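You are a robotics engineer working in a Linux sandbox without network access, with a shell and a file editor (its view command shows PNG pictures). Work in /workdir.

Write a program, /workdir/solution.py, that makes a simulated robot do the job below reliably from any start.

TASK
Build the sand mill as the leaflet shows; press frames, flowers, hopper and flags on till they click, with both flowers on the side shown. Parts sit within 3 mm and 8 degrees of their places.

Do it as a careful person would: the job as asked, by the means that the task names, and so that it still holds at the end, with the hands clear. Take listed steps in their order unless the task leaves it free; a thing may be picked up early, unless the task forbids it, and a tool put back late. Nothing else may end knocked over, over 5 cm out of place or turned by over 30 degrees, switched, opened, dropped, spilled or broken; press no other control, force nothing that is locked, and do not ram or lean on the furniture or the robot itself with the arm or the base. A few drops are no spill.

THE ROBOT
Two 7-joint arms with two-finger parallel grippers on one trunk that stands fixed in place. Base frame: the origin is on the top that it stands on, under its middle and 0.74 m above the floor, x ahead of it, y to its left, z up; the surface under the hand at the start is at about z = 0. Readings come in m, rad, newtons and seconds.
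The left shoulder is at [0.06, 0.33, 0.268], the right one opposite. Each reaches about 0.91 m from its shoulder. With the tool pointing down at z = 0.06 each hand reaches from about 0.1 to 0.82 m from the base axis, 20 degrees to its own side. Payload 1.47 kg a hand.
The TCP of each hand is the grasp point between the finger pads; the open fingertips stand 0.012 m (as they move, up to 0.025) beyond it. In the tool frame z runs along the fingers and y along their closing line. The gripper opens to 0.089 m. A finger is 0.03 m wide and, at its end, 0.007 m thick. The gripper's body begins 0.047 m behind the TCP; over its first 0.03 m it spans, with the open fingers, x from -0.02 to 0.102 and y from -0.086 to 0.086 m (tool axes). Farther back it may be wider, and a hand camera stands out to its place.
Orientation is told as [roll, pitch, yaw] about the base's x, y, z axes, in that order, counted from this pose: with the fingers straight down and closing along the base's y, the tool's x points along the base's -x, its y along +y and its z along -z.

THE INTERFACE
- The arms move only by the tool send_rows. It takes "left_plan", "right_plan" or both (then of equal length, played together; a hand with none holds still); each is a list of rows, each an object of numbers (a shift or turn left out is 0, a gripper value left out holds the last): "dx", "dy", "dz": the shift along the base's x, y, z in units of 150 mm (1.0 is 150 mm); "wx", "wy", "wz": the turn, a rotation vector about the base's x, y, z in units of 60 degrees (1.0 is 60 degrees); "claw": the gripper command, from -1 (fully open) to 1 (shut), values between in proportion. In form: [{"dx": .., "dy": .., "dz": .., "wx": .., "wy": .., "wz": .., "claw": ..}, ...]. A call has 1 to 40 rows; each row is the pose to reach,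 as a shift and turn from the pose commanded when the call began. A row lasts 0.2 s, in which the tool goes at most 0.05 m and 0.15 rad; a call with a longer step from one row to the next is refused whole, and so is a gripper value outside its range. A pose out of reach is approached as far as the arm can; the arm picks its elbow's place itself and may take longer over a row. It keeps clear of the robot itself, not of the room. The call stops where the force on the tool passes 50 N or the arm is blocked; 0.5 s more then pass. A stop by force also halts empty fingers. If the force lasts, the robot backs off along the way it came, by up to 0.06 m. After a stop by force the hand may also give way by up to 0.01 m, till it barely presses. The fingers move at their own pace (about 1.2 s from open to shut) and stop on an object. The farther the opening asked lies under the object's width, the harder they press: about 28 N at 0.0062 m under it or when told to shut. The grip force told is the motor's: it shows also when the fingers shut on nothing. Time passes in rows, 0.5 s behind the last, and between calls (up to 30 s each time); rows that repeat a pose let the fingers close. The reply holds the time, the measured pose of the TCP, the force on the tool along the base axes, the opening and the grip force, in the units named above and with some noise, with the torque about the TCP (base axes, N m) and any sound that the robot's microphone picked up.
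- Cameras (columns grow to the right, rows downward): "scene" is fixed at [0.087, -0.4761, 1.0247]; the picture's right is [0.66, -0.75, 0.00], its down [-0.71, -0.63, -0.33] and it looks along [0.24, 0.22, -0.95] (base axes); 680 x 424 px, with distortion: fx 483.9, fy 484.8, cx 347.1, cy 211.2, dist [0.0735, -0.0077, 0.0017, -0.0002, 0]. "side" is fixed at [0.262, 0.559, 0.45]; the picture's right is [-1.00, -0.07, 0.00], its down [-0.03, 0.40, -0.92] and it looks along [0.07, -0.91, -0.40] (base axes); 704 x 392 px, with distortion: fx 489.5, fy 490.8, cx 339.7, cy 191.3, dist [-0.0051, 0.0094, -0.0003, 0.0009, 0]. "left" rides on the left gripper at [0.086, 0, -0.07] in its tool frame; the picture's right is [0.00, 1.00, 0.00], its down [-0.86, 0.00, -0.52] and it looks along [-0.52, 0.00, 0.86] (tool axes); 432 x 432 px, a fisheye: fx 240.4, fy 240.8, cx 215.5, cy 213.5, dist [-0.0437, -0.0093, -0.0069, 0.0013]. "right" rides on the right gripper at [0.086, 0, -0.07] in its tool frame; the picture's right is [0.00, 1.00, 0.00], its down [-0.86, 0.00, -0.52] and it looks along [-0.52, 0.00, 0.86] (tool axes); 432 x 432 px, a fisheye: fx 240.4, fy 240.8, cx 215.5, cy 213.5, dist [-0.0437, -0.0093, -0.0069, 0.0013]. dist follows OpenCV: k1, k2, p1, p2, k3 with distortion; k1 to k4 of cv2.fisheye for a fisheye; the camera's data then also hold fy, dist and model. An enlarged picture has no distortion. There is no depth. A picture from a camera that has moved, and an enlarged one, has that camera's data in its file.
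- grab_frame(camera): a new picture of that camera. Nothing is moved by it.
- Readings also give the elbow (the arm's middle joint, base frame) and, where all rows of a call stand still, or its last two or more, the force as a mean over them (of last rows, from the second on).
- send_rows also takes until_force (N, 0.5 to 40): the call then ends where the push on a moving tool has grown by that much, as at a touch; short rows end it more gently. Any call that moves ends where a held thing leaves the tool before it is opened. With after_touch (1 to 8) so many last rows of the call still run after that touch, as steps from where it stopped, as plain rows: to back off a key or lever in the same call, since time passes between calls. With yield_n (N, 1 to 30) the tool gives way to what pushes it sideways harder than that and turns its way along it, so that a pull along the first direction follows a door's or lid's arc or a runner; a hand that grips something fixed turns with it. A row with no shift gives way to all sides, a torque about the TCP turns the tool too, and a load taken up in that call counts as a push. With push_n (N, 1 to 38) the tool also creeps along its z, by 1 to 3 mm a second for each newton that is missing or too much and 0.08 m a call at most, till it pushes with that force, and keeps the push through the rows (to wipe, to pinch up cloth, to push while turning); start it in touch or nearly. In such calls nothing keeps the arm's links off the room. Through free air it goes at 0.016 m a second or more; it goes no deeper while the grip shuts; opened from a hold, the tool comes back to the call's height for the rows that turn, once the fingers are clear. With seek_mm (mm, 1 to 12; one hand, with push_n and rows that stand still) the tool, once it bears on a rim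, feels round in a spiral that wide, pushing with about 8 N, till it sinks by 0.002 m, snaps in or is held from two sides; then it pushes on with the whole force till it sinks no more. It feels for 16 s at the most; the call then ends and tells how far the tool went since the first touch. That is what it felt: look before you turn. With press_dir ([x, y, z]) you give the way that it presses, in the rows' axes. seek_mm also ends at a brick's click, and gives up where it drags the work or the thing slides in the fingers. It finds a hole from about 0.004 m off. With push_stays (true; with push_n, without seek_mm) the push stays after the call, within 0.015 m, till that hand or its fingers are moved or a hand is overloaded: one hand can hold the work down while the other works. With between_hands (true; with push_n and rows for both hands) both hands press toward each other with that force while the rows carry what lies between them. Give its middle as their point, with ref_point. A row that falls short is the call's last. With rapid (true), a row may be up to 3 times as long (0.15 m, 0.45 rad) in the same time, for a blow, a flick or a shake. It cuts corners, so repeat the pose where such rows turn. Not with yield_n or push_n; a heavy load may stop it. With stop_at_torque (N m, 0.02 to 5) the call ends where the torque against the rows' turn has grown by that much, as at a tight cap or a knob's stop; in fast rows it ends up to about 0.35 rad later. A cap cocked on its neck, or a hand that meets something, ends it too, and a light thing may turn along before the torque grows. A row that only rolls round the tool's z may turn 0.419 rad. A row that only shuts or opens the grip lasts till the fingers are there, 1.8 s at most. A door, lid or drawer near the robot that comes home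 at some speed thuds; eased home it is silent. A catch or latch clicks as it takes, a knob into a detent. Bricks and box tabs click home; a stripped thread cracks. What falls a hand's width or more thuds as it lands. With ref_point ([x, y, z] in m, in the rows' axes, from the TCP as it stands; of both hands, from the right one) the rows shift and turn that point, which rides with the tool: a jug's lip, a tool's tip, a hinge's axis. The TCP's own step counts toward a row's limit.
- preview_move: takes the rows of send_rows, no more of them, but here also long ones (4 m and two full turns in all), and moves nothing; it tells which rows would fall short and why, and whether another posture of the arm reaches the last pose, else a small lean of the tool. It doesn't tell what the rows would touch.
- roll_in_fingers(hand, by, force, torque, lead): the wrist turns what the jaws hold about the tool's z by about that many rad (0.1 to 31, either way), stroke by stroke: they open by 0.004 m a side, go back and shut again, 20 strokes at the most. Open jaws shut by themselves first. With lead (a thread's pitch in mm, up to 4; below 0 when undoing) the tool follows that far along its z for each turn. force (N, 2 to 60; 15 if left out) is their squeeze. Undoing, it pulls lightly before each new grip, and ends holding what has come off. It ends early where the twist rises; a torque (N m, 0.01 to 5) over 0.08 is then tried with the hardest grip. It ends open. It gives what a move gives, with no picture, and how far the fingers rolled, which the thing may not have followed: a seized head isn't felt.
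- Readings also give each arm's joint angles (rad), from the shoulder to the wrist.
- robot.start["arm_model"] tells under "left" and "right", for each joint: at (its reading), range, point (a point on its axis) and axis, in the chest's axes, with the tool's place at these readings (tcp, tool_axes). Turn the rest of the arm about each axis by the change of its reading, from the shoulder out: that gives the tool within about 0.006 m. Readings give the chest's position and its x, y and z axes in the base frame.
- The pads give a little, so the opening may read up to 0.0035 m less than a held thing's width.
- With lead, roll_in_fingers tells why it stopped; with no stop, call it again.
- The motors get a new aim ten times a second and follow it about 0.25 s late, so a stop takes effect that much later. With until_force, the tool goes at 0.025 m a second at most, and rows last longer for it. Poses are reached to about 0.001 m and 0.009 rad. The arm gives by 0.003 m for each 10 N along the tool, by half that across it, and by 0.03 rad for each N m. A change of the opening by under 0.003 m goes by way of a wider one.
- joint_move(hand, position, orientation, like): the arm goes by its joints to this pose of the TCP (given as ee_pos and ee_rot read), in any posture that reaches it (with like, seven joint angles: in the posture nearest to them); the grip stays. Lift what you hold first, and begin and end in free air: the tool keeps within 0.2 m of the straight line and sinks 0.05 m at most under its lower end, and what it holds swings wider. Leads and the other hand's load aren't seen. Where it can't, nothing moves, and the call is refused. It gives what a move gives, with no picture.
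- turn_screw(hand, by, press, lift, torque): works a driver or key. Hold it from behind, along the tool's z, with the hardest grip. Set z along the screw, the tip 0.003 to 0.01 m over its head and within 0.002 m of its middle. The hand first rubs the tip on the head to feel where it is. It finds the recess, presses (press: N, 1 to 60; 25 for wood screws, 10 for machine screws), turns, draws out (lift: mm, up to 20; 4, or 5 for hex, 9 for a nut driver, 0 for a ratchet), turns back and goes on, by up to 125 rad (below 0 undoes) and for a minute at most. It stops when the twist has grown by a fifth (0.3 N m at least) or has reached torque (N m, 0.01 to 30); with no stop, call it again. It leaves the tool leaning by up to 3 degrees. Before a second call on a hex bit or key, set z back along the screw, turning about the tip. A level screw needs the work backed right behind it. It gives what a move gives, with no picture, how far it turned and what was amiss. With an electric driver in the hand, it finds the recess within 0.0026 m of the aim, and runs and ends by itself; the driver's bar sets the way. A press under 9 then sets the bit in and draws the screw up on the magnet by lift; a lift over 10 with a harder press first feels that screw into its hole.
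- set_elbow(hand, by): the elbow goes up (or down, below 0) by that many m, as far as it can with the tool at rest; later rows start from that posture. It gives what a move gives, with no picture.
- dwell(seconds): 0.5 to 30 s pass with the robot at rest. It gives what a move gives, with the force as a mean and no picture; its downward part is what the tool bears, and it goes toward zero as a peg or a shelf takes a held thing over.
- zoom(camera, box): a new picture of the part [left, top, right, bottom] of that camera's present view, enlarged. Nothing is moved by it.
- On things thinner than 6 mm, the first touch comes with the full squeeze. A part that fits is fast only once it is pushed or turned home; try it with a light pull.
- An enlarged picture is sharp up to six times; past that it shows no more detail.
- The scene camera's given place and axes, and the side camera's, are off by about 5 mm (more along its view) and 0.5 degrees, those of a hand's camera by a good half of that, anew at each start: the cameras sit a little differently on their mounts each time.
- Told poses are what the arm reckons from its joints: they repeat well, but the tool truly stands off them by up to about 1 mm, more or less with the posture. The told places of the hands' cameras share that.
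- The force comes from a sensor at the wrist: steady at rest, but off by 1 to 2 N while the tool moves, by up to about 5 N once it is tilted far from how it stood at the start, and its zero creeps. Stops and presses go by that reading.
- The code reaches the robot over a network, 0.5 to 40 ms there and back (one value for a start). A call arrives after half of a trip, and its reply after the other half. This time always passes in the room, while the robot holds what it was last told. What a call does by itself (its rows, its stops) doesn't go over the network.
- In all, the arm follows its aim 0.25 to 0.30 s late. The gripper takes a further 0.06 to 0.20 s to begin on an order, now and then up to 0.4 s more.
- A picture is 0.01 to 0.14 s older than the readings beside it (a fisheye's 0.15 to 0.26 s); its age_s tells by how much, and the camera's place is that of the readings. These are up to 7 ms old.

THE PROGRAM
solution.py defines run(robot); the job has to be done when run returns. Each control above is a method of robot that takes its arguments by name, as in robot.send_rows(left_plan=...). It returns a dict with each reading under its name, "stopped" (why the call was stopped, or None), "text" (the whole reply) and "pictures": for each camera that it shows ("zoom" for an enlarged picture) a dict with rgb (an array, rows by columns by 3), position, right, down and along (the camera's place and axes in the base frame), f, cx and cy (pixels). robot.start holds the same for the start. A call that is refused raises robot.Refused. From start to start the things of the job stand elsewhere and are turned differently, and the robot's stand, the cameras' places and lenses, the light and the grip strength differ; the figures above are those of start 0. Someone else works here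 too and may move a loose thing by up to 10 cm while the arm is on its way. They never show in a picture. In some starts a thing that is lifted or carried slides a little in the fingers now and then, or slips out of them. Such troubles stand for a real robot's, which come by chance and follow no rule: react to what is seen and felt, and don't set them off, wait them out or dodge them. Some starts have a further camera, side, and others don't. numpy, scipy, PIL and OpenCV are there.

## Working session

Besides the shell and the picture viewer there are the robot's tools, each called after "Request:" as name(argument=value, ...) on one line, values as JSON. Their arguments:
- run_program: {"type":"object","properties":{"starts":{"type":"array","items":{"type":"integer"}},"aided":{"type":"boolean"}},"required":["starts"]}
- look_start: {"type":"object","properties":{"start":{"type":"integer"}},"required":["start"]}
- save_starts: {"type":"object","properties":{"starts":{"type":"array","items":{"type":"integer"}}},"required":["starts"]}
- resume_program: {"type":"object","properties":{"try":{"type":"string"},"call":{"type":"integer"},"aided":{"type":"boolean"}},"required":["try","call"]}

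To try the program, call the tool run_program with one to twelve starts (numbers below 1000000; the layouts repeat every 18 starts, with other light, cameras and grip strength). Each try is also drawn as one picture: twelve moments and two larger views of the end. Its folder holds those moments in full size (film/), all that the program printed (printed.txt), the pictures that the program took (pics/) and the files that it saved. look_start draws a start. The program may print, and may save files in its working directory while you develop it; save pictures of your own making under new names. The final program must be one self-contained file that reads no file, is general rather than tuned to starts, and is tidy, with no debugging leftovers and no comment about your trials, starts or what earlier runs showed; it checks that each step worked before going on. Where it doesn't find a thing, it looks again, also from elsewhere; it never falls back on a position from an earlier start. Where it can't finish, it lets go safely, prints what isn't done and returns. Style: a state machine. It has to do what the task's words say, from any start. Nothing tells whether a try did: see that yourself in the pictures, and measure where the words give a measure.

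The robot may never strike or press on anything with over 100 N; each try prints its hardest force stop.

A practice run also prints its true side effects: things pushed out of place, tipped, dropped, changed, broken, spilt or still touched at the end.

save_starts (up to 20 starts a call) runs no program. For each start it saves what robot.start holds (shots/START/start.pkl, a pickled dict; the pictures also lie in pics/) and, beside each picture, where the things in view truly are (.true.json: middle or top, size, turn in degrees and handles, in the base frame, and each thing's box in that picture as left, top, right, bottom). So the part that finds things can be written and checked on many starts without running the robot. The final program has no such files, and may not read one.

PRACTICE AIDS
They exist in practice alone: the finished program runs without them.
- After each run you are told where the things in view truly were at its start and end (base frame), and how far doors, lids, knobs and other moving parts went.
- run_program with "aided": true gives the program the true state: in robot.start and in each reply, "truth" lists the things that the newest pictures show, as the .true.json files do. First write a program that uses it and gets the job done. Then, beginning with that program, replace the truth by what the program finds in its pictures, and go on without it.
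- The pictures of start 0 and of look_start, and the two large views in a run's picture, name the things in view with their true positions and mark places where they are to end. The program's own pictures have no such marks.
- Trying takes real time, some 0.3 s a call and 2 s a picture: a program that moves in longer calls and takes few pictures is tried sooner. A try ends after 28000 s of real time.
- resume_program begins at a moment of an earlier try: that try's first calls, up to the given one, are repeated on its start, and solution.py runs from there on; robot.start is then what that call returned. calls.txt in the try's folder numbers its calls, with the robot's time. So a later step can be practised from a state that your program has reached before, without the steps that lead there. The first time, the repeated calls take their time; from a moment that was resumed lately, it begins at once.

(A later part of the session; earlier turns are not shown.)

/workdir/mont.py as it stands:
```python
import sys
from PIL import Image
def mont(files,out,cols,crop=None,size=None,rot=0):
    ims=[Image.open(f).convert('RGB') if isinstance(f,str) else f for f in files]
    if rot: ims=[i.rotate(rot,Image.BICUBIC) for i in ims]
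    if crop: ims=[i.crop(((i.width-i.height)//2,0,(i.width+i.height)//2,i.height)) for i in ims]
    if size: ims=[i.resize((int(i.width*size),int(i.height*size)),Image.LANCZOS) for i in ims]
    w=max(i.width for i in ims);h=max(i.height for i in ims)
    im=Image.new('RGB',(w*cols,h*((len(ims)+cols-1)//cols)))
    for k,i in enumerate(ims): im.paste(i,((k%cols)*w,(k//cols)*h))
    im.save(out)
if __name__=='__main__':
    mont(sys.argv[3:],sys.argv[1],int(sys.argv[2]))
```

Request:
run_program(starts=[0,5,10])

```text
start 0: the program ran to its end; ended at 50 s after 31 calls; force stops 0; side effects: none; picture: runs/027_start0/film.png
truly, at the start (base frame, m): green mill base middle [0.35, -0.245, 0.014], turned -89.0 degrees; white mill floor middle [0.265, -0.455, 0.008], turned -90.0 degrees; purple mill roof middle [0.382, -0.444, 0.008], turned 57.0 degrees; yellow mill wheel middle [0.153, -0.165, 0.031], turned 173.0 degrees; orange mill wheel middle [0.269, 0.058, 0.023], turned 180.0 degrees; red toy spade middle [0.39, -0.562, 0.053], turned -90.0 degrees; blue toy rake middle [0.39, -0.628, 0.048], turned -90.0 degrees; white sieve middle [0.208, -0.321, 0.014], turned -178.0 degrees; tall blue frame middle [0.395, 0.04, 0.055], turned -90.0 degrees; short teal frame middle [0.395, -0.01, 0.046], turned -90.0 degrees; tall blue frame middle [0.395, -0.06, 0.055], turned -90.0 degrees; short teal frame middle [0.395, -0.11, 0.046], turned -90.0 degrees; pink flower middle [0.326, -0.595, 0.03], turned -84.0 degrees; yellow flag middle [0.209, -0.373, 0.005], turned 18.0 degrees; pink flower middle [0.27, -0.613, 0.03], turned -90.0 degrees; yellow flag middle [0.307, -0.336, 0.007], turned -8.0 degrees
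truly, at the end (base frame, m): green mill base middle [0.35, -0.245, 0.014], turned -89.0 degrees; white mill floor middle [0.265, -0.455, 0.008], turned -90.0 degrees; purple mill roof middle [0.382, -0.444, 0.008], turned 57.0 degrees; yellow mill wheel middle [0.153, -0.165, 0.031], turned 173.0 degrees; orange mill wheel middle [0.269, 0.058, 0.023], turned 180.0 degrees; red toy spade middle [0.39, -0.562, 0.053], turned -90.0 degrees; blue toy rake middle [0.39, -0.628, 0.048], turned -90.0 degrees; white sieve middle [0.208, -0.321, 0.014], turned -178.0 degrees; tall blue frame middle [0.395, 0.04, 0.055], turned -90.0 degrees; short teal frame middle [0.395, -0.01, 0.046], turned -90.0 degrees; tall blue frame middle [0.395, -0.06, 0.055], turned -90.0 degrees; short teal frame middle [0.395, -0.11, 0.046], turned -90.0 degrees; pink flower middle [0.326, -0.595, 0.03], turned -84.0 degrees; yellow flag middle [0.209, -0.373, 0.005], turned 18.0 degrees; pink flower middle [0.27, -0.613, 0.03], turned -90.0 degrees; yellow flag middle [0.307, -0.336, 0.007], turned -8.0 degrees

start 5: the program ran to its end; ended at 48 s after 31 calls; force stops 0; side effects: none; picture: runs/027_start5/film.png
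truly, at the start (base frame, m): green mill base middle [0.244, -0.053, 0.014], turned -96.0 degrees; white mill floor middle [0.422, -0.047, 0.008], turned 60.0 degrees; purple mill roof middle [0.349, -0.215, 0.008], turned 68.0 degrees; yellow mill wheel middle [0.245, 0.138, 0.031], turned -176.0 degrees; orange mill wheel middle [0.207, 0.263, 0.023], turned 179.0 degrees; red toy spade middle [0.39, -0.312, 0.053], turned -90.0 degrees; blue toy rake middle [0.39, -0.378, 0.048], turned -90.0 degrees; white sieve middle [0.408, 0.075, 0.014], turned 53.0 degrees; tall blue frame middle [0.395, 0.29, 0.055], turned -90.0 degrees; short teal frame middle [0.395, 0.24, 0.046], turned -90.0 degrees; tall blue frame middle [0.395, 0.19, 0.055], turned -90.0 degrees; short teal frame middle [0.395, 0.14, 0.046], turned -90.0 degrees; pink flower middle [0.329, -0.316, 0.03], turned -91.0 degrees; yellow flag middle [0.162, -0.279, 0.015], turned -40.0 degrees; pink flower middle [0.27, -0.378, 0.03], turned -90.0 degrees; yellow flag middle [0.465, -0.133, 0.004], turned 37.0 degrees
truly, at the end (base frame, m): green mill base middle [0.244, -0.053, 0.014], turned -96.0 degrees; white mill floor middle [0.422, -0.047, 0.008], turned 60.0 degrees; purple mill roof middle [0.349, -0.215, 0.008], turned 68.0 degrees; yellow mill wheel middle [0.245, 0.138, 0.031], turned -176.0 degrees; orange mill wheel middle [0.207, 0.263, 0.023], turned 179.0 degrees; red toy spade middle [0.39, -0.312, 0.053], turned -90.0 degrees; blue toy rake middle [0.39, -0.378, 0.048], turned -90.0 degrees; white sieve middle [0.408, 0.075, 0.014], turned 53.0 degrees; tall blue frame middle [0.395, 0.29, 0.055], turned -90.0 degrees; short teal frame middle [0.395, 0.24, 0.046], turned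 -90.0 degrees; tall blue frame middle [0.395, 0.19, 0.055], turned -90.0 degrees; short teal frame middle [0.395, 0.14, 0.046], turned -90.0 degrees; pink flower middle [0.329, -0.316, 0.03], turned -91.0 degrees; yellow flag middle [0.162, -0.279, 0.015], turned -40.0 degrees; pink flower middle [0.27, -0.378, 0.03], turned -90.0 degrees; yellow flag middle [0.465, -0.133, 0.004], turned 37.0 degrees

start 10: the program ran to its end; ended at 44 s after 30 calls; force stops 0; side effects: none; picture: runs/027_start10/film.png
truly, at the start (base frame, m): green mill base middle [0.168, 0.018, 0.014], turned -3.0 degrees; white mill floor middle [0.095, -0.129, 0.008], turned 95.0 degrees; purple mill roof middle [0.316, -0.105, 0.008], turned 117.0 degrees; yellow mill wheel middle [0.197, 0.138, 0.031], turned 179.0 degrees; orange mill wheel middle [0.175, 0.32, 0.023], turned 175.0 degrees; red toy spade middle [0.29, -0.312, 0.053], turned -90.0 degrees; blue toy rake middle [0.29, -0.378, 0.048], turned -90.0 degrees; white sieve middle [0.306, 0.006, 0.014], turned -138.0 degrees; tall blue frame middle [0.295, 0.29, 0.055], turned -90.0 degrees; short teal frame middle [0.295, 0.24, 0.046], turned -90.0 degrees; tall blue frame middle [0.295, 0.19, 0.055], turned -90.0 degrees; short teal frame middle [0.295, 0.14, 0.046], turned -90.0 degrees; pink flower middle [0.195, -0.319, 0.03], turned -92.0 degrees; yellow flag middle [0.355, -0.452, 0.004], turned -85.0 degrees; pink flower middle [0.17, -0.378, 0.03], turned -90.0 degrees; yellow flag middle [0.09, -0.201, 0.013], turned -135.0 degrees
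truly, at the end (base frame, m): green mill base middle [0.168, 0.018, 0.014], turned -3.0 degrees; white mill floor middle [0.095, -0.129, 0.008], turned 95.0 degrees; purple mill roof middle [0.316, -0.105, 0.008], turned 117.0 degrees; yellow mill wheel middle [0.197, 0.138, 0.031], turned 179.0 degrees; orange mill wheel middle [0.175, 0.32, 0.023], turned 175.0 degrees; red toy spade middle [0.29, -0.312, 0.053], turned -90.0 degrees; blue toy rake middle [0.29, -0.378, 0.048], turned -90.0 degrees; white sieve middle [0.306, 0.006, 0.014], turned -138.0 degrees; tall blue frame middle [0.295, 0.29, 0.055], turned -90.0 degrees; short teal frame middle [0.295, 0.24, 0.046], turned -90.0 degrees; tall blue frame middle [0.295, 0.19, 0.055], turned -90.0 degrees; short teal frame middle [0.295, 0.14, 0.046], turned -90.0 degrees; pink flower middle [0.195, -0.319, 0.03], turned -92.0 degrees; yellow flag middle [0.355, -0.452, 0.004], turned -85.0 degrees; pink flower middle [0.17, -0.378, 0.03], turned -90.0 degrees; yellow flag middle [0.09, -0.201, 0.013], turned -135.0 degrees
```

```bash
cd /workdir && for d in $(ls -d runs/* | tail -3); do echo $d; cut -c1-210 $d/out.txt | sed 's/ F\[.*w88[^ ]*//' | grep -v grab_frame; done
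```

```text
runs/027_start0
table [-0.064 -0.736] [0.732 0.732]
   #1 t=1.2 cpu 0.4 send_rows left  (462.2 -11.3 349.1 | 0.0 0.0 0.0) q[0.54 0.18 0.19 1.47 -0.04 1.49 -2.42]
   #2 t=2.6 cpu 0.0 send_rows right  (66.3 -623.2 349.4 | 0.0 0.0 0.0) q[-1.46 -0.63 -0.06 2.25 -0.04 1.52 1.63]
   #3 t=8.8 cpu 0.0 joint_move left  (213.1 281.6 365.0 | 0.1 11.1 -19.9) q[-0.63 -1.06 0.42 2.29 0.25 2.01 2.45] dq 0.01
   #4 t=10.8 cpu 0.0 joint_move right  (283.3 -465.4 361.8 | -1.2 6.4 75.7) q[-0.41 -0.77 -0.02 2.31 -0.12 1.57 1.40] dq 0.00
   #5 t=12.6 cpu 0.0 joint_move right  (270.5 -233.2 372.6 | 0.0 13.1 150.1) q[0.61 -0.92 0.02 2.37 -0.19 1.60 1.14] dq 0.04
   #8 t=16.2 cpu 0.0 joint_move right  (319.5 -348.4 372.1 | 0.3 13.4 9.9) q[-0.97 -0.69 0.60 2.07 0.23 1.86 2.50] dq 0.01
   #11 t=22.4 cpu 0.0 joint_move right  (242.0 -422.2 372.6 | -0.1 13.2 -140.1) q[-0.79 -0.97 0.01 2.37 0.24 1.71 -1.44] dq 0.03
   #14 t=25.7 cpu 0.0 joint_move right  (339.0 -545.5 372.3 | 0.1 13.1 -60.1) q[-0.65 -0.23 -0.05 1.84 0.07 1.75 -2.79] dq 0.06
   #18 t=33.1 cpu 0.0 joint_move left  (318.4 300.0 371.5 | 0.3 13.1 0.3) q[1.03 -0.69 -0.59 2.07 -0.26 1.87 -2.60] dq 0.02
   #21 t=38.2 cpu 0.0 joint_move left  (270.9 111.8 371.3 | 0.3 13.3 150.0) q[0.82 -0.77 0.02 2.33 -0.05 1.36 0.32] dq 0.03
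   #24 t=41.6 cpu 0.0 joint_move left  (262.6 57.1 371.6 | 0.0 13.2 -139.8) q[1.03 -0.43 0.05 2.05 -0.21 1.57 1.78] dq 0.06
   #27 t=48.6 cpu 0.0 joint_move left  (327.1 -80.7 372.2 | 0.1 13.1 -50.2) q[0.47 0.35 0.69 1.22 -0.16 1.87 -2.89] dq 0.00
   #31 t=49.6 cpu 0.0 zoom left 
runs/027_start10
table [-0.168 -0.488] [0.628 0.7  ]
   #1 t=1.6 cpu 0.3 send_rows left  (460.9 33.7 349.5 | 0.0 0.0 0.0) q[0.40 0.08 0.25 1.61 -0.02 1.46 -2.49] head pan, tilt: [-0.126, 1.148]
   #2 t=3.0 cpu 0.0 send_rows right  (418.3 -371.0 350.5 | 0.0 0.0 -0.1) q[-1.65 -0.98 0.88 2.01 0.72 1.81 2.30] head pan, tilt: [-0.126, 1.148]
   #3 t=9.2 cpu 0.0 joint_move left  (212.7 282.7 365.4 | -0.1 11.0 -19.9) q[-0.64 -1.07 0.42 2.29 0.26 2.01 2.44] dq 0.02 head pan, tilt: [-0.126, 1.148]
   #4 t=11.8 cpu 0.0 joint_move right  (269.6 -109.8 372.3 | 0.2 13.2 150.3) q[-0.07 -0.86 0.63 2.18 0.28 1.57 0.95] dq 0.02 head pan, tilt: [-0.126, 1.148]
   #5 t=12.8 cpu 0.0 dwell   head pan, tilt: [-0.126, 1.148]
   #7 t=15.6 cpu 0.0 joint_move right  (240.3 -197.0 385.5 | -0.1 2.8 10.0) q[-0.70 -1.12 0.53 2.16 0.50 2.03 2.74] dq 0.01 head pan, tilt: [-0.126, 1.148]
   #8 t=16.6 cpu 0.0 dwell   head pan, tilt: [-0.126, 1.148]
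   #10 t=21.2 cpu 0.0 joint_move right  (303.8 -164.1 386.0 | 0.0 3.2 -140.0) q[-0.53 -0.91 0.60 2.12 0.51 1.76 -0.71] dq 0.00 head pan, tilt: [-0.126, 1.148]
   #11 t=22.2 cpu 0.0 dwell   head pan, tilt: [-0.126, 1.148]
   #13 t=24.6 cpu 0.0 joint_move right  (339.5 -297.9 372.5 | -0.1 13.2 -59.7) q[-0.07 -0.55 0.00 2.12 0.19 1.70 -2.15] dq 0.01 head pan, tilt: [-0.126, 1.148]
   #14 t=25.6 cpu 0.0 dwell   head pan, tilt: [-0.126, 1.148]
   #17 t=32.0 cpu 0.0 joint_move left  (318.5 300.0 372.0 | 0.1 13.0 0.0) q[1.03 -0.69 -0.59 2.07 -0.26 1.87 -2.61] dq 0.01 head pan, tilt: [-0.126, 1.148]
   #18 t=33.0 cpu 0.0 dwell   head pan, tilt: [-0.126, 1.148]
   #20 t=36.9 cpu 0.0 joint_move left  (270.2 152.7 371.8 | -0.1 13.0 150.2) q[0.72 -0.87 0.01 2.38 -0.04 1.41 0.21] dq 0.02 head pan, tilt: [-0.126, 1.148]
   #21 t=37.9 cpu 0.0 dwell   head pan, tilt: [-0.126, 1.148]
   #23 t=40.2 cpu 0.0 joint_move left  (262.8 138.9 371.9 | -0.1 13.0 -139.9) q[0.89 -0.67 0.04 2.22 -0.20 1.60 1.62] dq 0.06 head pan, tilt: [-0.126, 1.148]
   #24 t=41.2 cpu 0.0 dwell   head pan, tilt: [-0.126, 1.148]
   #26 t=43.2 cpu 0.0 joint_move left  (276.1 105.5 384.9 | -0.1 3.1 -49.8) q[-0.13 -0.66 0.60 2.02 0.33 1.73 2.67] dq 0.01 head pan, tilt: [-0.126, 1.148]
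   #27 t=44.2 cpu 0.0 dwell   head pan, tilt: [-0.126, 1.148]
   #30 t=44.2 cpu 0.0 zoom left 
runs/027_start5
table [-0.056 -0.48 ] [0.736 0.624]
   #1 t=1.7 cpu 0.4 send_rows left  (447.8 114.5 349.5 | 0.1 0.0 0.0) q[0.55 -0.12 -0.04 1.82 -0.01 1.44 -2.63]
   #2 t=2.9 cpu 0.0 send_rows right  (388.4 -251.6 350.2 | 0.1 -0.1 0.0) q[0.34 -0.48 -0.08 2.14 -0.04 1.47 -2.87]
   #3 t=9.3 cpu 0.0 joint_move left  (212.8 282.1 365.5 | 0.0 11.0 -20.2) q[-0.63 -1.07 0.42 2.29 0.25 2.01 2.44] dq 0.01
   #4 t=12.0 cpu 0.3 joint_move right  (258.5 -254.5 415.2 | -39.6 -22.2 -76.8) q[-0.34 -0.32 0.69 1.81 -0.10 2.31 -1.45] dq 0.06
   #5 t=15.4 cpu 0.0 joint_move right  (270.0 -105.9 372.7 | 0.2 13.0 150.2) q[-0.06 -0.84 0.63 2.17 0.27 1.56 0.97] dq 0.01
   #8 t=19.2 cpu 0.0 joint_move right  (240.7 -191.5 385.7 | 0.0 2.9 9.8) q[-0.69 -1.11 0.54 2.15 0.51 2.03 2.76] dq 0.00
   #11 t=24.9 cpu 0.0 joint_move right  (304.1 -158.1 385.3 | 0.0 3.0 -139.8) q[-0.50 -0.89 0.60 2.12 0.50 1.75 -0.68] dq 0.00
   #14 t=28.3 cpu 0.0 joint_move right  (340.3 -289.4 372.4 | 0.0 13.0 -59.8) q[-0.02 -0.56 -0.01 2.13 0.19 1.69 -2.11] dq 0.01
   #18 t=35.7 cpu 0.0 joint_move left  (318.4 300.3 371.5 | 0.2 12.9 0.2) q[1.03 -0.70 -0.60 2.07 -0.26 1.87 -2.60] dq 0.01
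   #21 t=40.7 cpu 0.0 joint_move left  (270.1 153.7 371.7 | 0.1 13.1 150.1) q[0.72 -0.88 0.01 2.38 -0.04 1.41 0.21] dq 0.01
   #24 t=44.0 cpu 0.0 joint_move left  (262.8 142.1 372.3 | 0.2 13.1 -139.8) q[0.89 -0.68 0.04 2.23 -0.20 1.60 1.61] dq 0.06
   #27 t=47.0 cpu 0.0 joint_move left  (276.3 109.7 385.0 | 0.1 3.3 -50.0) q[-0.14 -0.67 0.60 2.03 0.33 1.73 2.66] dq 0.01
   #31 t=48.0 cpu 0.0 zoom left 
```

```bash
cd /workdir && ls runs/027_start10/pics/*.png | xargs -n1 basename | tr '\n' ' '; python3 mont.py m0.png 4 $(ls runs/027_start10/pics/0*_{right,left}.png | grep -v 000_ | sort)
```

```text
000_left.png 000_right.png 000_scene.png 000_side.png 007_right.png 011_right.png 015_right.png 018_right.png 019_scene.png 023_left.png 027_left.png 030_left.png 034_left.png 035_scene.png 036_zoom.png 
```

View /workdir/m0.png

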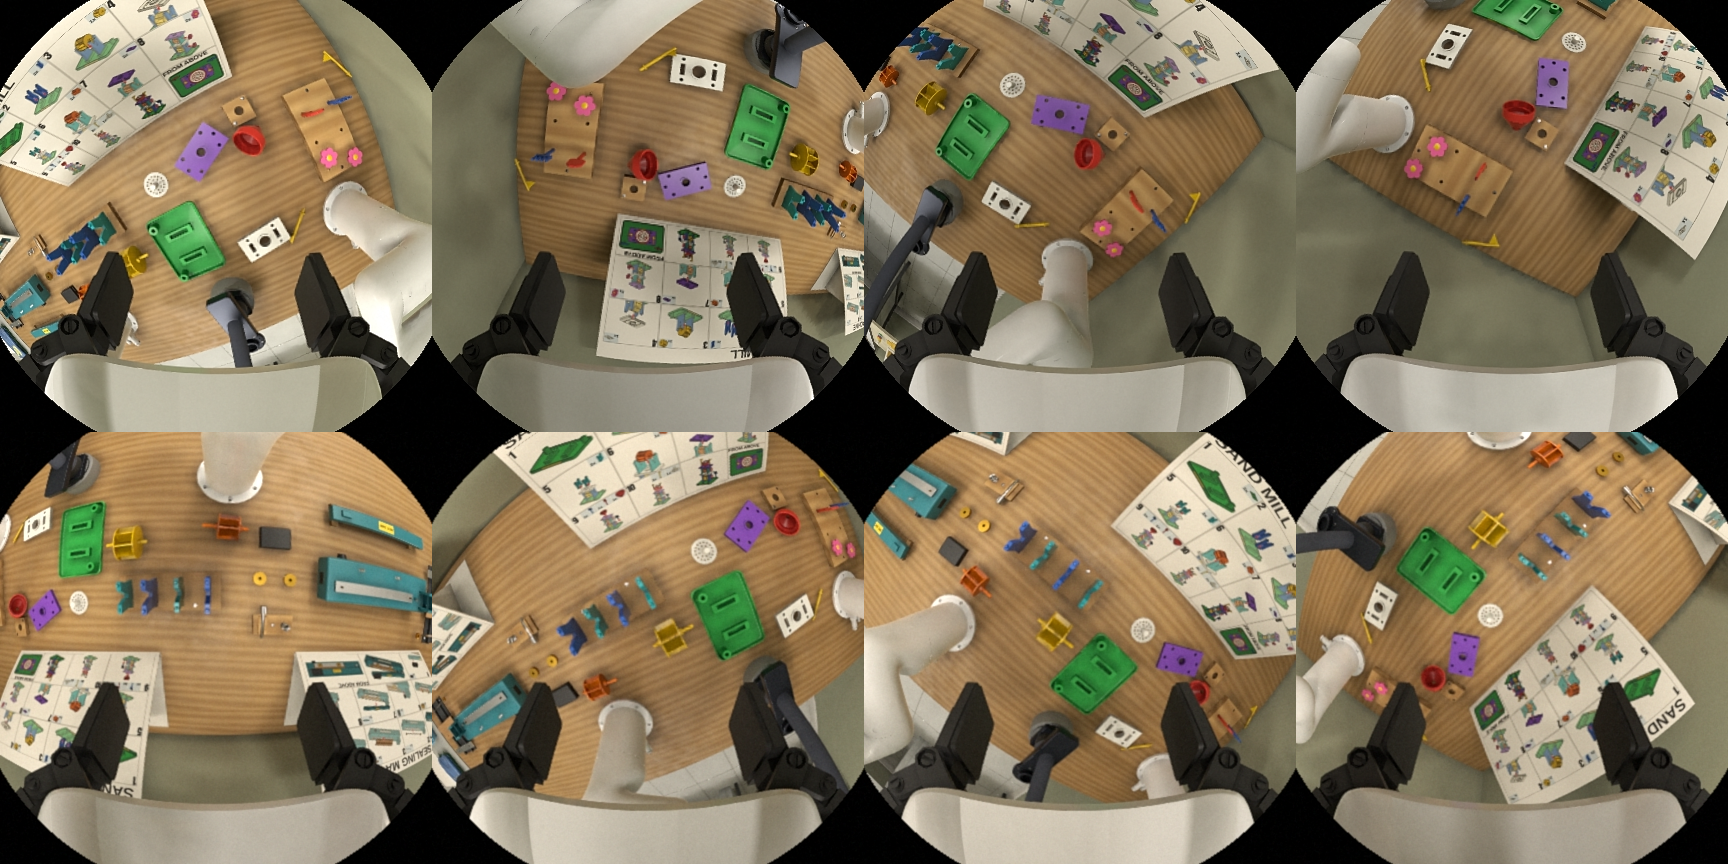

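Request:
run_program(starts=[19,20,21,25,26,30,31,32,33])

```text
start 19: the program ran to its end; ended at 43 s after 30 calls; force stops 0; side effects: none; picture: runs/028_start19/film.png
truly, at the start (base frame, m): green mill base middle [0.303, -0.041, 0.014], turned 179.0 degrees; white mill floor middle [0.267, -0.201, 0.008], turned -83.0 degrees; purple mill roof middle [0.367, -0.206, 0.008], turned -84.0 degrees; yellow mill wheel middle [0.189, 0.115, 0.031], turned 164.0 degrees; orange mill wheel middle [0.26, 0.306, 0.023], turned -160.0 degrees; red toy spade middle [0.39, -0.312, 0.053], turned -90.0 degrees; blue toy rake middle [0.39, -0.378, 0.048], turned -90.0 degrees; white sieve middle [0.431, 0.052, 0.014], turned -86.0 degrees; tall blue frame middle [0.395, 0.29, 0.055], turned -90.0 degrees; short teal frame middle [0.395, 0.24, 0.046], turned -90.0 degrees; tall blue frame middle [0.395, 0.19, 0.055], turned -90.0 degrees; short teal frame middle [0.395, 0.14, 0.046], turned -90.0 degrees; pink flower middle [0.341, -0.34, 0.03], turned -70.0 degrees; yellow flag middle [0.214, -0.2, 0.01], turned -35.0 degrees; pink flower middle [0.273, -0.369, 0.03], turned -101.0 degrees; yellow flag middle [0.179, -0.065, 0.004], turned -32.0 degrees
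truly, at the end (base frame, m): green mill base middle [0.303, -0.041, 0.014], turned 179.0 degrees; white mill floor middle [0.267, -0.201, 0.008], turned -83.0 degrees; purple mill roof middle [0.367, -0.206, 0.008], turned -84.0 degrees; yellow mill wheel middle [0.189, 0.115, 0.031], turned 164.0 degrees; orange mill wheel middle [0.26, 0.306, 0.023], turned -160.0 degrees; red toy spade middle [0.39, -0.312, 0.053], turned -90.0 degrees; blue toy rake middle [0.39, -0.378, 0.048], turned -90.0 degrees; white sieve middle [0.431, 0.052, 0.014], turned -86.0 degrees; tall blue frame middle [0.395, 0.29, 0.055], turned -90.0 degrees; short teal frame middle [0.395, 0.24, 0.046], turned -90.0 degrees; tall blue frame middle [0.395, 0.19, 0.055], turned -90.0 degrees; short teal frame middle [0.395, 0.14, 0.046], turned -90.0 degrees; pink flower middle [0.341, -0.34, 0.03], turned -70.0 degrees; yellow flag middle [0.214, -0.2, 0.01], turned -35.0 degrees; pink flower middle [0.273, -0.369, 0.03], turned -101.0 degrees; yellow flag middle [0.179, -0.065, 0.004], turned -32.0 degrees

start 20: the program ran to its end; ended at 43 s after 30 calls; force stops 0; side effects: none; picture: runs/028_start20/film.png
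truly, at the start (base frame, m): green mill base middle [0.257, 0.012, 0.014], turned 3.0 degrees; white mill floor middle [0.108, -0.07, 0.008], turned -113.0 degrees; purple mill roof middle [0.308, -0.175, 0.008], turned -117.0 degrees; yellow mill wheel middle [0.215, 0.161, 0.031], turned 160.0 degrees; orange mill wheel middle [0.195, 0.293, 0.023], turned 179.0 degrees; red toy spade middle [0.34, -0.312, 0.053], turned -90.0 degrees; blue toy rake middle [0.34, -0.378, 0.048], turned -90.0 degrees; white sieve middle [0.401, -0.039, 0.014], turned -159.0 degrees; tall blue frame middle [0.345, 0.29, 0.055], turned -90.0 degrees; short teal frame middle [0.345, 0.24, 0.046], turned -90.0 degrees; tall blue frame middle [0.345, 0.19, 0.055], turned -90.0 degrees; short teal frame middle [0.345, 0.14, 0.046], turned -90.0 degrees; pink flower middle [0.22, -0.312, 0.03], turned -90.0 degrees; yellow flag middle [0.156, -0.413, 0.004], turned -8.0 degrees; pink flower middle [0.289, -0.362, 0.03], turned -78.0 degrees; yellow flag middle [0.487, -0.332, 0.004], turned 18.0 degrees
truly, at the end (base frame, m): green mill base middle [0.257, 0.012, 0.014], turned 3.0 degrees; white mill floor middle [0.108, -0.07, 0.008], turned -113.0 degrees; purple mill roof middle [0.308, -0.175, 0.008], turned -117.0 degrees; yellow mill wheel middle [0.215, 0.161, 0.031], turned 160.0 degrees; orange mill wheel middle [0.195, 0.293, 0.023], turned 179.0 degrees; red toy spade middle [0.34, -0.312, 0.053], turned -90.0 degrees; blue toy rake middle [0.34, -0.378, 0.048], turned -90.0 degrees; white sieve middle [0.401, -0.039, 0.014], turned -159.0 degrees; tall blue frame middle [0.345, 0.29, 0.055], turned -90.0 degrees; short teal frame middle [0.345, 0.24, 0.046], turned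 -90.0 degrees; tall blue frame middle [0.345, 0.19, 0.055], turned -90.0 degrees; short teal frame middle [0.345, 0.14, 0.046], turned -90.0 degrees; pink flower middle [0.22, -0.312, 0.03], turned -90.0 degrees; yellow flag middle [0.156, -0.413, 0.004], turned -8.0 degrees; pink flower middle [0.289, -0.362, 0.03], turned -78.0 degrees; yellow flag middle [0.487, -0.332, 0.004], turned 18.0 degrees

start 21: the program ran to its end; ended at 44 s after 30 calls; force stops 0; side effects: none; picture: runs/028_start21/film.png
truly, at the start (base frame, m): green mill base middle [0.271, -0.031, 0.014], turned -91.0 degrees; white mill floor middle [0.121, -0.071, 0.008], turned -16.0 degrees; purple mill roof middle [0.316, -0.231, 0.008], turned -2.0 degrees; yellow mill wheel middle [0.114, 0.097, 0.031], turned -177.0 degrees; orange mill wheel middle [0.268, 0.274, 0.023], turned -174.0 degrees; red toy spade middle [0.34, -0.312, 0.053], turned -90.0 degrees; blue toy rake middle [0.34, -0.378, 0.048], turned -90.0 degrees; white sieve middle [0.144, 0.262, 0.014], turned -162.0 degrees; tall blue frame middle [0.345, 0.29, 0.055], turned -90.0 degrees; short teal frame middle [0.345, 0.24, 0.046], turned -90.0 degrees; tall blue frame middle [0.345, 0.19, 0.055], turned -90.0 degrees; short teal frame middle [0.345, 0.14, 0.046], turned -90.0 degrees; pink flower middle [0.283, -0.338, 0.03], turned -113.0 degrees; yellow flag middle [0.25, -0.216, 0.005], turned -20.0 degrees; pink flower middle [0.22, -0.378, 0.03], turned -90.0 degrees; yellow flag middle [0.314, -0.15, 0.004], turned -98.0 degrees
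truly, at the end (base frame, m): green mill base middle [0.271, -0.031, 0.014], turned -91.0 degrees; white mill floor middle [0.121, -0.071, 0.008], turned -16.0 degrees; purple mill roof middle [0.316, -0.231, 0.008], turned -2.0 degrees; yellow mill wheel middle [0.114, 0.097, 0.031], turned -177.0 degrees; orange mill wheel middle [0.268, 0.274, 0.023], turned -174.0 degrees; red toy spade middle [0.34, -0.312, 0.053], turned -90.0 degrees; blue toy rake middle [0.34, -0.378, 0.048], turned -90.0 degrees; white sieve middle [0.144, 0.262, 0.014], turned -162.0 degrees; tall blue frame middle [0.345, 0.29, 0.055], turned -90.0 degrees; short teal frame middle [0.345, 0.24, 0.046], turned -90.0 degrees; tall blue frame middle [0.345, 0.19, 0.055], turned -90.0 degrees; short teal frame middle [0.345, 0.14, 0.046], turned -90.0 degrees; pink flower middle [0.283, -0.338, 0.03], turned -113.0 degrees; yellow flag middle [0.25, -0.216, 0.005], turned -20.0 degrees; pink flower middle [0.22, -0.378, 0.03], turned -90.0 degrees; yellow flag middle [0.314, -0.15, 0.004], turned -98.0 degrees

start 25: the program ran to its end; ended at 44 s after 30 calls; force stops 0; side effects: none; picture: runs/028_start25/film.png
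truly, at the start (base frame, m): green mill base middle [0.261, -0.046, 0.014], turned 164.0 degrees; white mill floor middle [0.099, -0.198, 0.008], turned 172.0 degrees; purple mill roof middle [0.282, -0.207, 0.008], turned -88.0 degrees; yellow mill wheel middle [0.198, 0.133, 0.031], turned -153.0 degrees; orange mill wheel middle [0.247, 0.295, 0.023], turned -174.0 degrees; red toy spade middle [0.34, -0.312, 0.053], turned -90.0 degrees; blue toy rake middle [0.34, -0.378, 0.048], turned -90.0 degrees; white sieve middle [0.475, 0.337, 0.014], turned -63.0 degrees; tall blue frame middle [0.345, 0.29, 0.055], turned -90.0 degrees; short teal frame middle [0.345, 0.24, 0.046], turned -90.0 degrees; tall blue frame middle [0.345, 0.19, 0.055], turned -90.0 degrees; short teal frame middle [0.345, 0.14, 0.046], turned -90.0 degrees; pink flower middle [0.241, -0.318, 0.03], turned -96.0 degrees; yellow flag middle [0.355, -0.193, 0.012], turned -39.0 degrees; pink flower middle [0.234, -0.378, 0.03], turned -88.0 degrees; yellow flag middle [0.407, -0.433, 0.004], turned -137.0 degrees
truly, at the end (base frame, m): green mill base middle [0.261, -0.046, 0.014], turned 164.0 degrees; white mill floor middle [0.099, -0.198, 0.008], turned 172.0 degrees; purple mill roof middle [0.282, -0.207, 0.008], turned -88.0 degrees; yellow mill wheel middle [0.198, 0.133, 0.031], turned -153.0 degrees; orange mill wheel middle [0.247, 0.295, 0.023], turned -174.0 degrees; red toy spade middle [0.34, -0.312, 0.053], turned -90.0 degrees; blue toy rake middle [0.34, -0.378, 0.048], turned -90.0 degrees; white sieve middle [0.475, 0.337, 0.014], turned -63.0 degrees; tall blue frame middle [0.345, 0.29, 0.055], turned -90.0 degrees; short teal frame middle [0.345, 0.24, 0.046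], turned -90.0 degrees; tall blue frame middle [0.345, 0.19, 0.055], turned -90.0 degrees; short teal frame middle [0.345, 0.14, 0.046], turned -90.0 degrees; pink flower middle [0.241, -0.318, 0.03], turned -96.0 degrees; yellow flag middle [0.355, -0.193, 0.012], turned -39.0 degrees; pink flower middle [0.234, -0.378, 0.03], turned -88.0 degrees; yellow flag middle [0.407, -0.433, 0.004], turned -137.0 degrees

start 26: the program ran to its end; ended at 45 s after 30 calls; force stops 0; side effects: none; picture: runs/028_start26/film.png
truly, at the start (base frame, m): green mill base middle [0.36, -0.091, 0.014], turned -142.0 degrees; white mill floor middle [0.297, -0.266, 0.008], turned -93.0 degrees; purple mill roof middle [0.149, -0.026, 0.008], turned 5.0 degrees; yellow mill wheel middle [0.282, 0.066, 0.031], turned -175.0 degrees; orange mill wheel middle [0.251, 0.262, 0.023], turned 157.0 degrees; red toy spade middle [0.39, -0.362, 0.053], turned -90.0 degrees; blue toy rake middle [0.39, -0.428, 0.048], turned -90.0 degrees; white sieve middle [0.503, 0.184, 0.014], turned -96.0 degrees; tall blue frame middle [0.395, 0.24, 0.055], turned -90.0 degrees; short teal frame middle [0.395, 0.19, 0.046], turned -90.0 degrees; tall blue frame middle [0.395, 0.14, 0.055], turned -90.0 degrees; short teal frame middle [0.395, 0.09, 0.046], turned -90.0 degrees; pink flower middle [0.285, -0.368, 0.03], turned -85.0 degrees; yellow flag middle [0.159, -0.237, 0.004], turned -164.0 degrees; pink flower middle [0.27, -0.428, 0.03], turned -90.0 degrees; yellow flag middle [0.232, -0.383, 0.016], turned -37.0 degrees
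truly, at the end (base frame, m): green mill base middle [0.36, -0.091, 0.014], turned -142.0 degrees; white mill floor middle [0.297, -0.266, 0.008], turned -93.0 degrees; purple mill roof middle [0.149, -0.026, 0.008], turned 5.0 degrees; yellow mill wheel middle [0.282, 0.066, 0.031], turned -175.0 degrees; orange mill wheel middle [0.251, 0.262, 0.023], turned 157.0 degrees; red toy spade middle [0.39, -0.362, 0.053], turned -90.0 degrees; blue toy rake middle [0.39, -0.428, 0.048], turned -90.0 degrees; white sieve middle [0.503, 0.184, 0.014], turned -96.0 degrees; tall blue frame middle [0.395, 0.24, 0.055], turned -90.0 degrees; short teal frame middle [0.395, 0.19, 0.046], turned -90.0 degrees; tall blue frame middle [0.395, 0.14, 0.055], turned -90.0 degrees; short teal frame middle [0.395, 0.09, 0.046], turned -90.0 degrees; pink flower middle [0.285, -0.368, 0.03], turned -85.0 degrees; yellow flag middle [0.159, -0.237, 0.004], turned -164.0 degrees; pink flower middle [0.27, -0.428, 0.03], turned -90.0 degrees; yellow flag middle [0.232, -0.383, 0.016], turned -37.0 degrees

start 30: the program ran to its end; ended at 46 s after 30 calls; force stops 0; side effects: none; picture: runs/028_start30/film.png
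truly, at the start (base frame, m): green mill base middle [0.389, -0.103, 0.014], turned -113.0 degrees; white mill floor middle [0.209, -0.256, 0.008], turned -131.0 degrees; purple mill roof middle [0.199, -0.13, 0.008], turned 162.0 degrees; yellow mill wheel middle [0.274, 0.106, 0.031], turned -168.0 degrees; orange mill wheel middle [0.218, 0.219, 0.023], turned -164.0 degrees; red toy spade middle [0.39, -0.362, 0.053], turned -90.0 degrees; blue toy rake middle [0.39, -0.428, 0.048], turned -90.0 degrees; white sieve middle [0.195, 0.0, 0.014], turned -4.0 degrees; tall blue frame middle [0.395, 0.24, 0.055], turned -90.0 degrees; short teal frame middle [0.395, 0.19, 0.046], turned -90.0 degrees; tall blue frame middle [0.395, 0.14, 0.055], turned -90.0 degrees; short teal frame middle [0.395, 0.09, 0.046], turned -90.0 degrees; pink flower middle [0.308, -0.367, 0.03], turned -98.0 degrees; yellow flag middle [0.198, -0.461, 0.004], turned 92.0 degrees; pink flower middle [0.27, -0.428, 0.03], turned -90.0 degrees; yellow flag middle [0.229, -0.194, 0.004], turned 84.0 degrees
truly, at the end (base frame, m): green mill base middle [0.389, -0.103, 0.014], turned -113.0 degrees; white mill floor middle [0.209, -0.256, 0.008], turned -131.0 degrees; purple mill roof middle [0.199, -0.13, 0.008], turned 162.0 degrees; yellow mill wheel middle [0.274, 0.106, 0.031], turned -168.0 degrees; orange mill wheel middle [0.218, 0.219, 0.023], turned -164.0 degrees; red toy spade middle [0.39, -0.362, 0.053], turned -90.0 degrees; blue toy rake middle [0.39, -0.428, 0.048], turned -90.0 degrees; white sieve middle [0.195, 0.0, 0.014], turned -4.0 degrees; tall blue frame middle [0.395, 0.24, 0.055], turned -90.0 degrees; short teal frame middle [0.395, 0.19, 0.046], turned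 -90.0 degrees; tall blue frame middle [0.395, 0.14, 0.055], turned -90.0 degrees; short teal frame middle [0.395, 0.09, 0.046], turned -90.0 degrees; pink flower middle [0.308, -0.367, 0.03], turned -98.0 degrees; yellow flag middle [0.198, -0.461, 0.004], turned 92.0 degrees; pink flower middle [0.27, -0.428, 0.03], turned -90.0 degrees; yellow flag middle [0.229, -0.194, 0.004], turned 84.0 degrees

start 31: the program ran to its end; ended at 50 s after 31 calls; force stops 0; side effects: none; picture: runs/028_start31/film.png
truly, at the start (base frame, m): green mill base middle [0.32, -0.357, 0.014], turned -94.0 degrees; white mill floor middle [0.148, -0.475, 0.008], turned 156.0 degrees; purple mill roof middle [0.291, -0.567, 0.008], turned -83.0 degrees; yellow mill wheel middle [0.159, -0.251, 0.031], turned 176.0 degrees; orange mill wheel middle [0.187, -0.14, 0.023], turned -170.0 degrees; red toy spade middle [0.39, -0.662, 0.053], turned -90.0 degrees; blue toy rake middle [0.39, -0.728, 0.048], turned -90.0 degrees; white sieve middle [0.168, -0.38, 0.014], turned 22.0 degrees; tall blue frame middle [0.395, -0.06, 0.055], turned -90.0 degrees; short teal frame middle [0.395, -0.11, 0.046], turned -90.0 degrees; tall blue frame middle [0.395, -0.16, 0.055], turned -90.0 degrees; short teal frame middle [0.395, -0.21, 0.046], turned -90.0 degrees; pink flower middle [0.34, -0.664, 0.03], turned -93.0 degrees; yellow flag middle [0.205, -0.652, 0.004], turned 100.0 degrees; pink flower middle [0.27, -0.728, 0.03], turned -90.0 degrees; yellow flag middle [0.153, -0.719, 0.004], turned 101.0 degrees
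truly, at the end (base frame, m): green mill base middle [0.32, -0.357, 0.014], turned -94.0 degrees; white mill floor middle [0.148, -0.475, 0.008], turned 156.0 degrees; purple mill roof middle [0.291, -0.567, 0.008], turned -83.0 degrees; yellow mill wheel middle [0.159, -0.251, 0.031], turned 176.0 degrees; orange mill wheel middle [0.187, -0.14, 0.023], turned -170.0 degrees; red toy spade middle [0.39, -0.662, 0.053], turned -90.0 degrees; blue toy rake middle [0.39, -0.728, 0.048], turned -90.0 degrees; white sieve middle [0.168, -0.38, 0.014], turned 22.0 degrees; tall blue frame middle [0.395, -0.06, 0.055], turned -90.0 degrees; short teal frame middle [0.395, -0.11, 0.046], turned -90.0 degrees; tall blue frame middle [0.395, -0.16, 0.055], turned -90.0 degrees; short teal frame middle [0.395, -0.21, 0.046], turned -90.0 degrees; pink flower middle [0.34, -0.664, 0.03], turned -93.0 degrees; yellow flag middle [0.205, -0.652, 0.004], turned 100.0 degrees; pink flower middle [0.27, -0.728, 0.03], turned -90.0 degrees; yellow flag middle [0.153, -0.719, 0.004], turned 101.0 degrees

start 32: the program ran to its end; ended at 45 s after 30 calls; force stops 0; side effects: none; picture: runs/028_start32/film.png
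truly, at the start (base frame, m): green mill base middle [0.225, -0.044, 0.014], turned -56.0 degrees; white mill floor middle [-0.002, -0.116, 0.008], turned 21.0 degrees; purple mill roof middle [0.487, -0.303, 0.008], turned 70.0 degrees; yellow mill wheel middle [0.155, 0.144, 0.031], turned -152.0 degrees; orange mill wheel middle [0.244, 0.307, 0.023], turned 171.0 degrees; red toy spade middle [0.34, -0.312, 0.053], turned -90.0 degrees; blue toy rake middle [0.34, -0.378, 0.048], turned -90.0 degrees; white sieve middle [0.42, 0.03, 0.014], turned 63.0 degrees; tall blue frame middle [0.345, 0.29, 0.055], turned -90.0 degrees; short teal frame middle [0.345, 0.24, 0.046], turned -90.0 degrees; tall blue frame middle [0.345, 0.19, 0.055], turned -90.0 degrees; short teal frame middle [0.345, 0.14, 0.046], turned -90.0 degrees; pink flower middle [0.27, -0.317, 0.03], turned -81.0 degrees; yellow flag middle [0.515, -0.321, 0.01], turned -105.0 degrees; pink flower middle [0.22, -0.378, 0.03], turned -90.0 degrees; yellow flag middle [0.415, -0.208, 0.017], turned -157.0 degrees
truly, at the end (base frame, m): green mill base middle [0.225, -0.044, 0.014], turned -56.0 degrees; white mill floor middle [-0.002, -0.116, 0.008], turned 21.0 degrees; purple mill roof middle [0.487, -0.303, 0.008], turned 70.0 degrees; yellow mill wheel middle [0.155, 0.144, 0.031], turned -152.0 degrees; orange mill wheel middle [0.244, 0.307, 0.023], turned 171.0 degrees; red toy spade middle [0.34, -0.312, 0.053], turned -90.0 degrees; blue toy rake middle [0.34, -0.378, 0.048], turned -90.0 degrees; white sieve middle [0.42, 0.03, 0.014], turned 63.0 degrees; tall blue frame middle [0.345, 0.29, 0.055], turned -90.0 degrees; short teal frame middle [0.345, 0.24, 0.046], turned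 -90.0 degrees; tall blue frame middle [0.345, 0.19, 0.055], turned -90.0 degrees; short teal frame middle [0.345, 0.14, 0.046], turned -90.0 degrees; pink flower middle [0.27, -0.317, 0.03], turned -81.0 degrees; yellow flag middle [0.515, -0.321, 0.01], turned -105.0 degrees; pink flower middle [0.22, -0.378, 0.03], turned -90.0 degrees; yellow flag middle [0.415, -0.208, 0.017], turned -157.0 degrees

start 33: the program ran to its end; ended at 47 s after 30 calls; force stops 0; side effects: none; picture: runs/028_start33/film.png
truly, at the start (base frame, m): green mill base middle [0.263, -0.097, 0.014], turned -18.0 degrees; white mill floor middle [0.301, -0.25, 0.008], turned -78.0 degrees; purple mill roof middle [0.518, -0.417, 0.008], turned -98.0 degrees; yellow mill wheel middle [0.217, 0.052, 0.031], turned 174.0 degrees; orange mill wheel middle [0.146, 0.174, 0.023], turned -165.0 degrees; red toy spade middle [0.39, -0.362, 0.053], turned -90.0 degrees; blue toy rake middle [0.39, -0.428, 0.048], turned -90.0 degrees; white sieve middle [0.454, -0.129, 0.014], turned 63.0 degrees; tall blue frame middle [0.395, 0.24, 0.055], turned -90.0 degrees; short teal frame middle [0.395, 0.19, 0.046], turned -90.0 degrees; tall blue frame middle [0.395, 0.14, 0.055], turned -90.0 degrees; short teal frame middle [0.395, 0.09, 0.046], turned -90.0 degrees; pink flower middle [0.283, -0.369, 0.03], turned -88.0 degrees; yellow flag middle [0.284, -0.241, 0.017], turned -30.0 degrees; pink flower middle [0.27, -0.428, 0.03], turned -90.0 degrees; yellow flag middle [0.193, -0.367, 0.004], turned -130.0 degrees
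truly, at the end (base frame, m): green mill base middle [0.263, -0.097, 0.014], turned -18.0 degrees; white mill floor middle [0.301, -0.25, 0.008], turned -78.0 degrees; purple mill roof middle [0.518, -0.417, 0.008], turned -98.0 degrees; yellow mill wheel middle [0.217, 0.052, 0.031], turned 174.0 degrees; orange mill wheel middle [0.146, 0.174, 0.023], turned -165.0 degrees; red toy spade middle [0.39, -0.362, 0.053], turned -90.0 degrees; blue toy rake middle [0.39, -0.428, 0.048], turned -90.0 degrees; white sieve middle [0.454, -0.129, 0.014], turned 63.0 degrees; tall blue frame middle [0.395, 0.24, 0.055], turned -90.0 degrees; short teal frame middle [0.395, 0.19, 0.046], turned -90.0 degrees; tall blue frame middle [0.395, 0.14, 0.055], turned -90.0 degrees; short teal frame middle [0.395, 0.09, 0.046], turned -90.0 degrees; pink flower middle [0.283, -0.369, 0.03], turned -88.0 degrees; yellow flag middle [0.284, -0.241, 0.017], turned -30.0 degrees; pink flower middle [0.27, -0.428, 0.03], turned -90.0 degrees; yellow flag middle [0.193, -0.367, 0.004], turned -130.0 degrees
```

```bash
cd /workdir && grep -E "TROUBLE|NO STATION|REFUSED|dq 0.[1-9]|stopp" runs/028*/out.txt | cut -c1-250; cat runs/027_start10/pics/007_right.true.json 2>/dev/null | head -c 300
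```

```text
runs/028_start31/out.txt:   #14 t=26.0 cpu 0.0 joint_move right  (339.4 -646.3 371.9 | 0.1 13.3 -59.9) F[-0.1, 0.1, -0.1] M[-0.03, 0.0, 0.01] w88.8/0 q[-1.36 0.03 0.50 1.57 0.03 1.77 -2.96] dq 0.17
```

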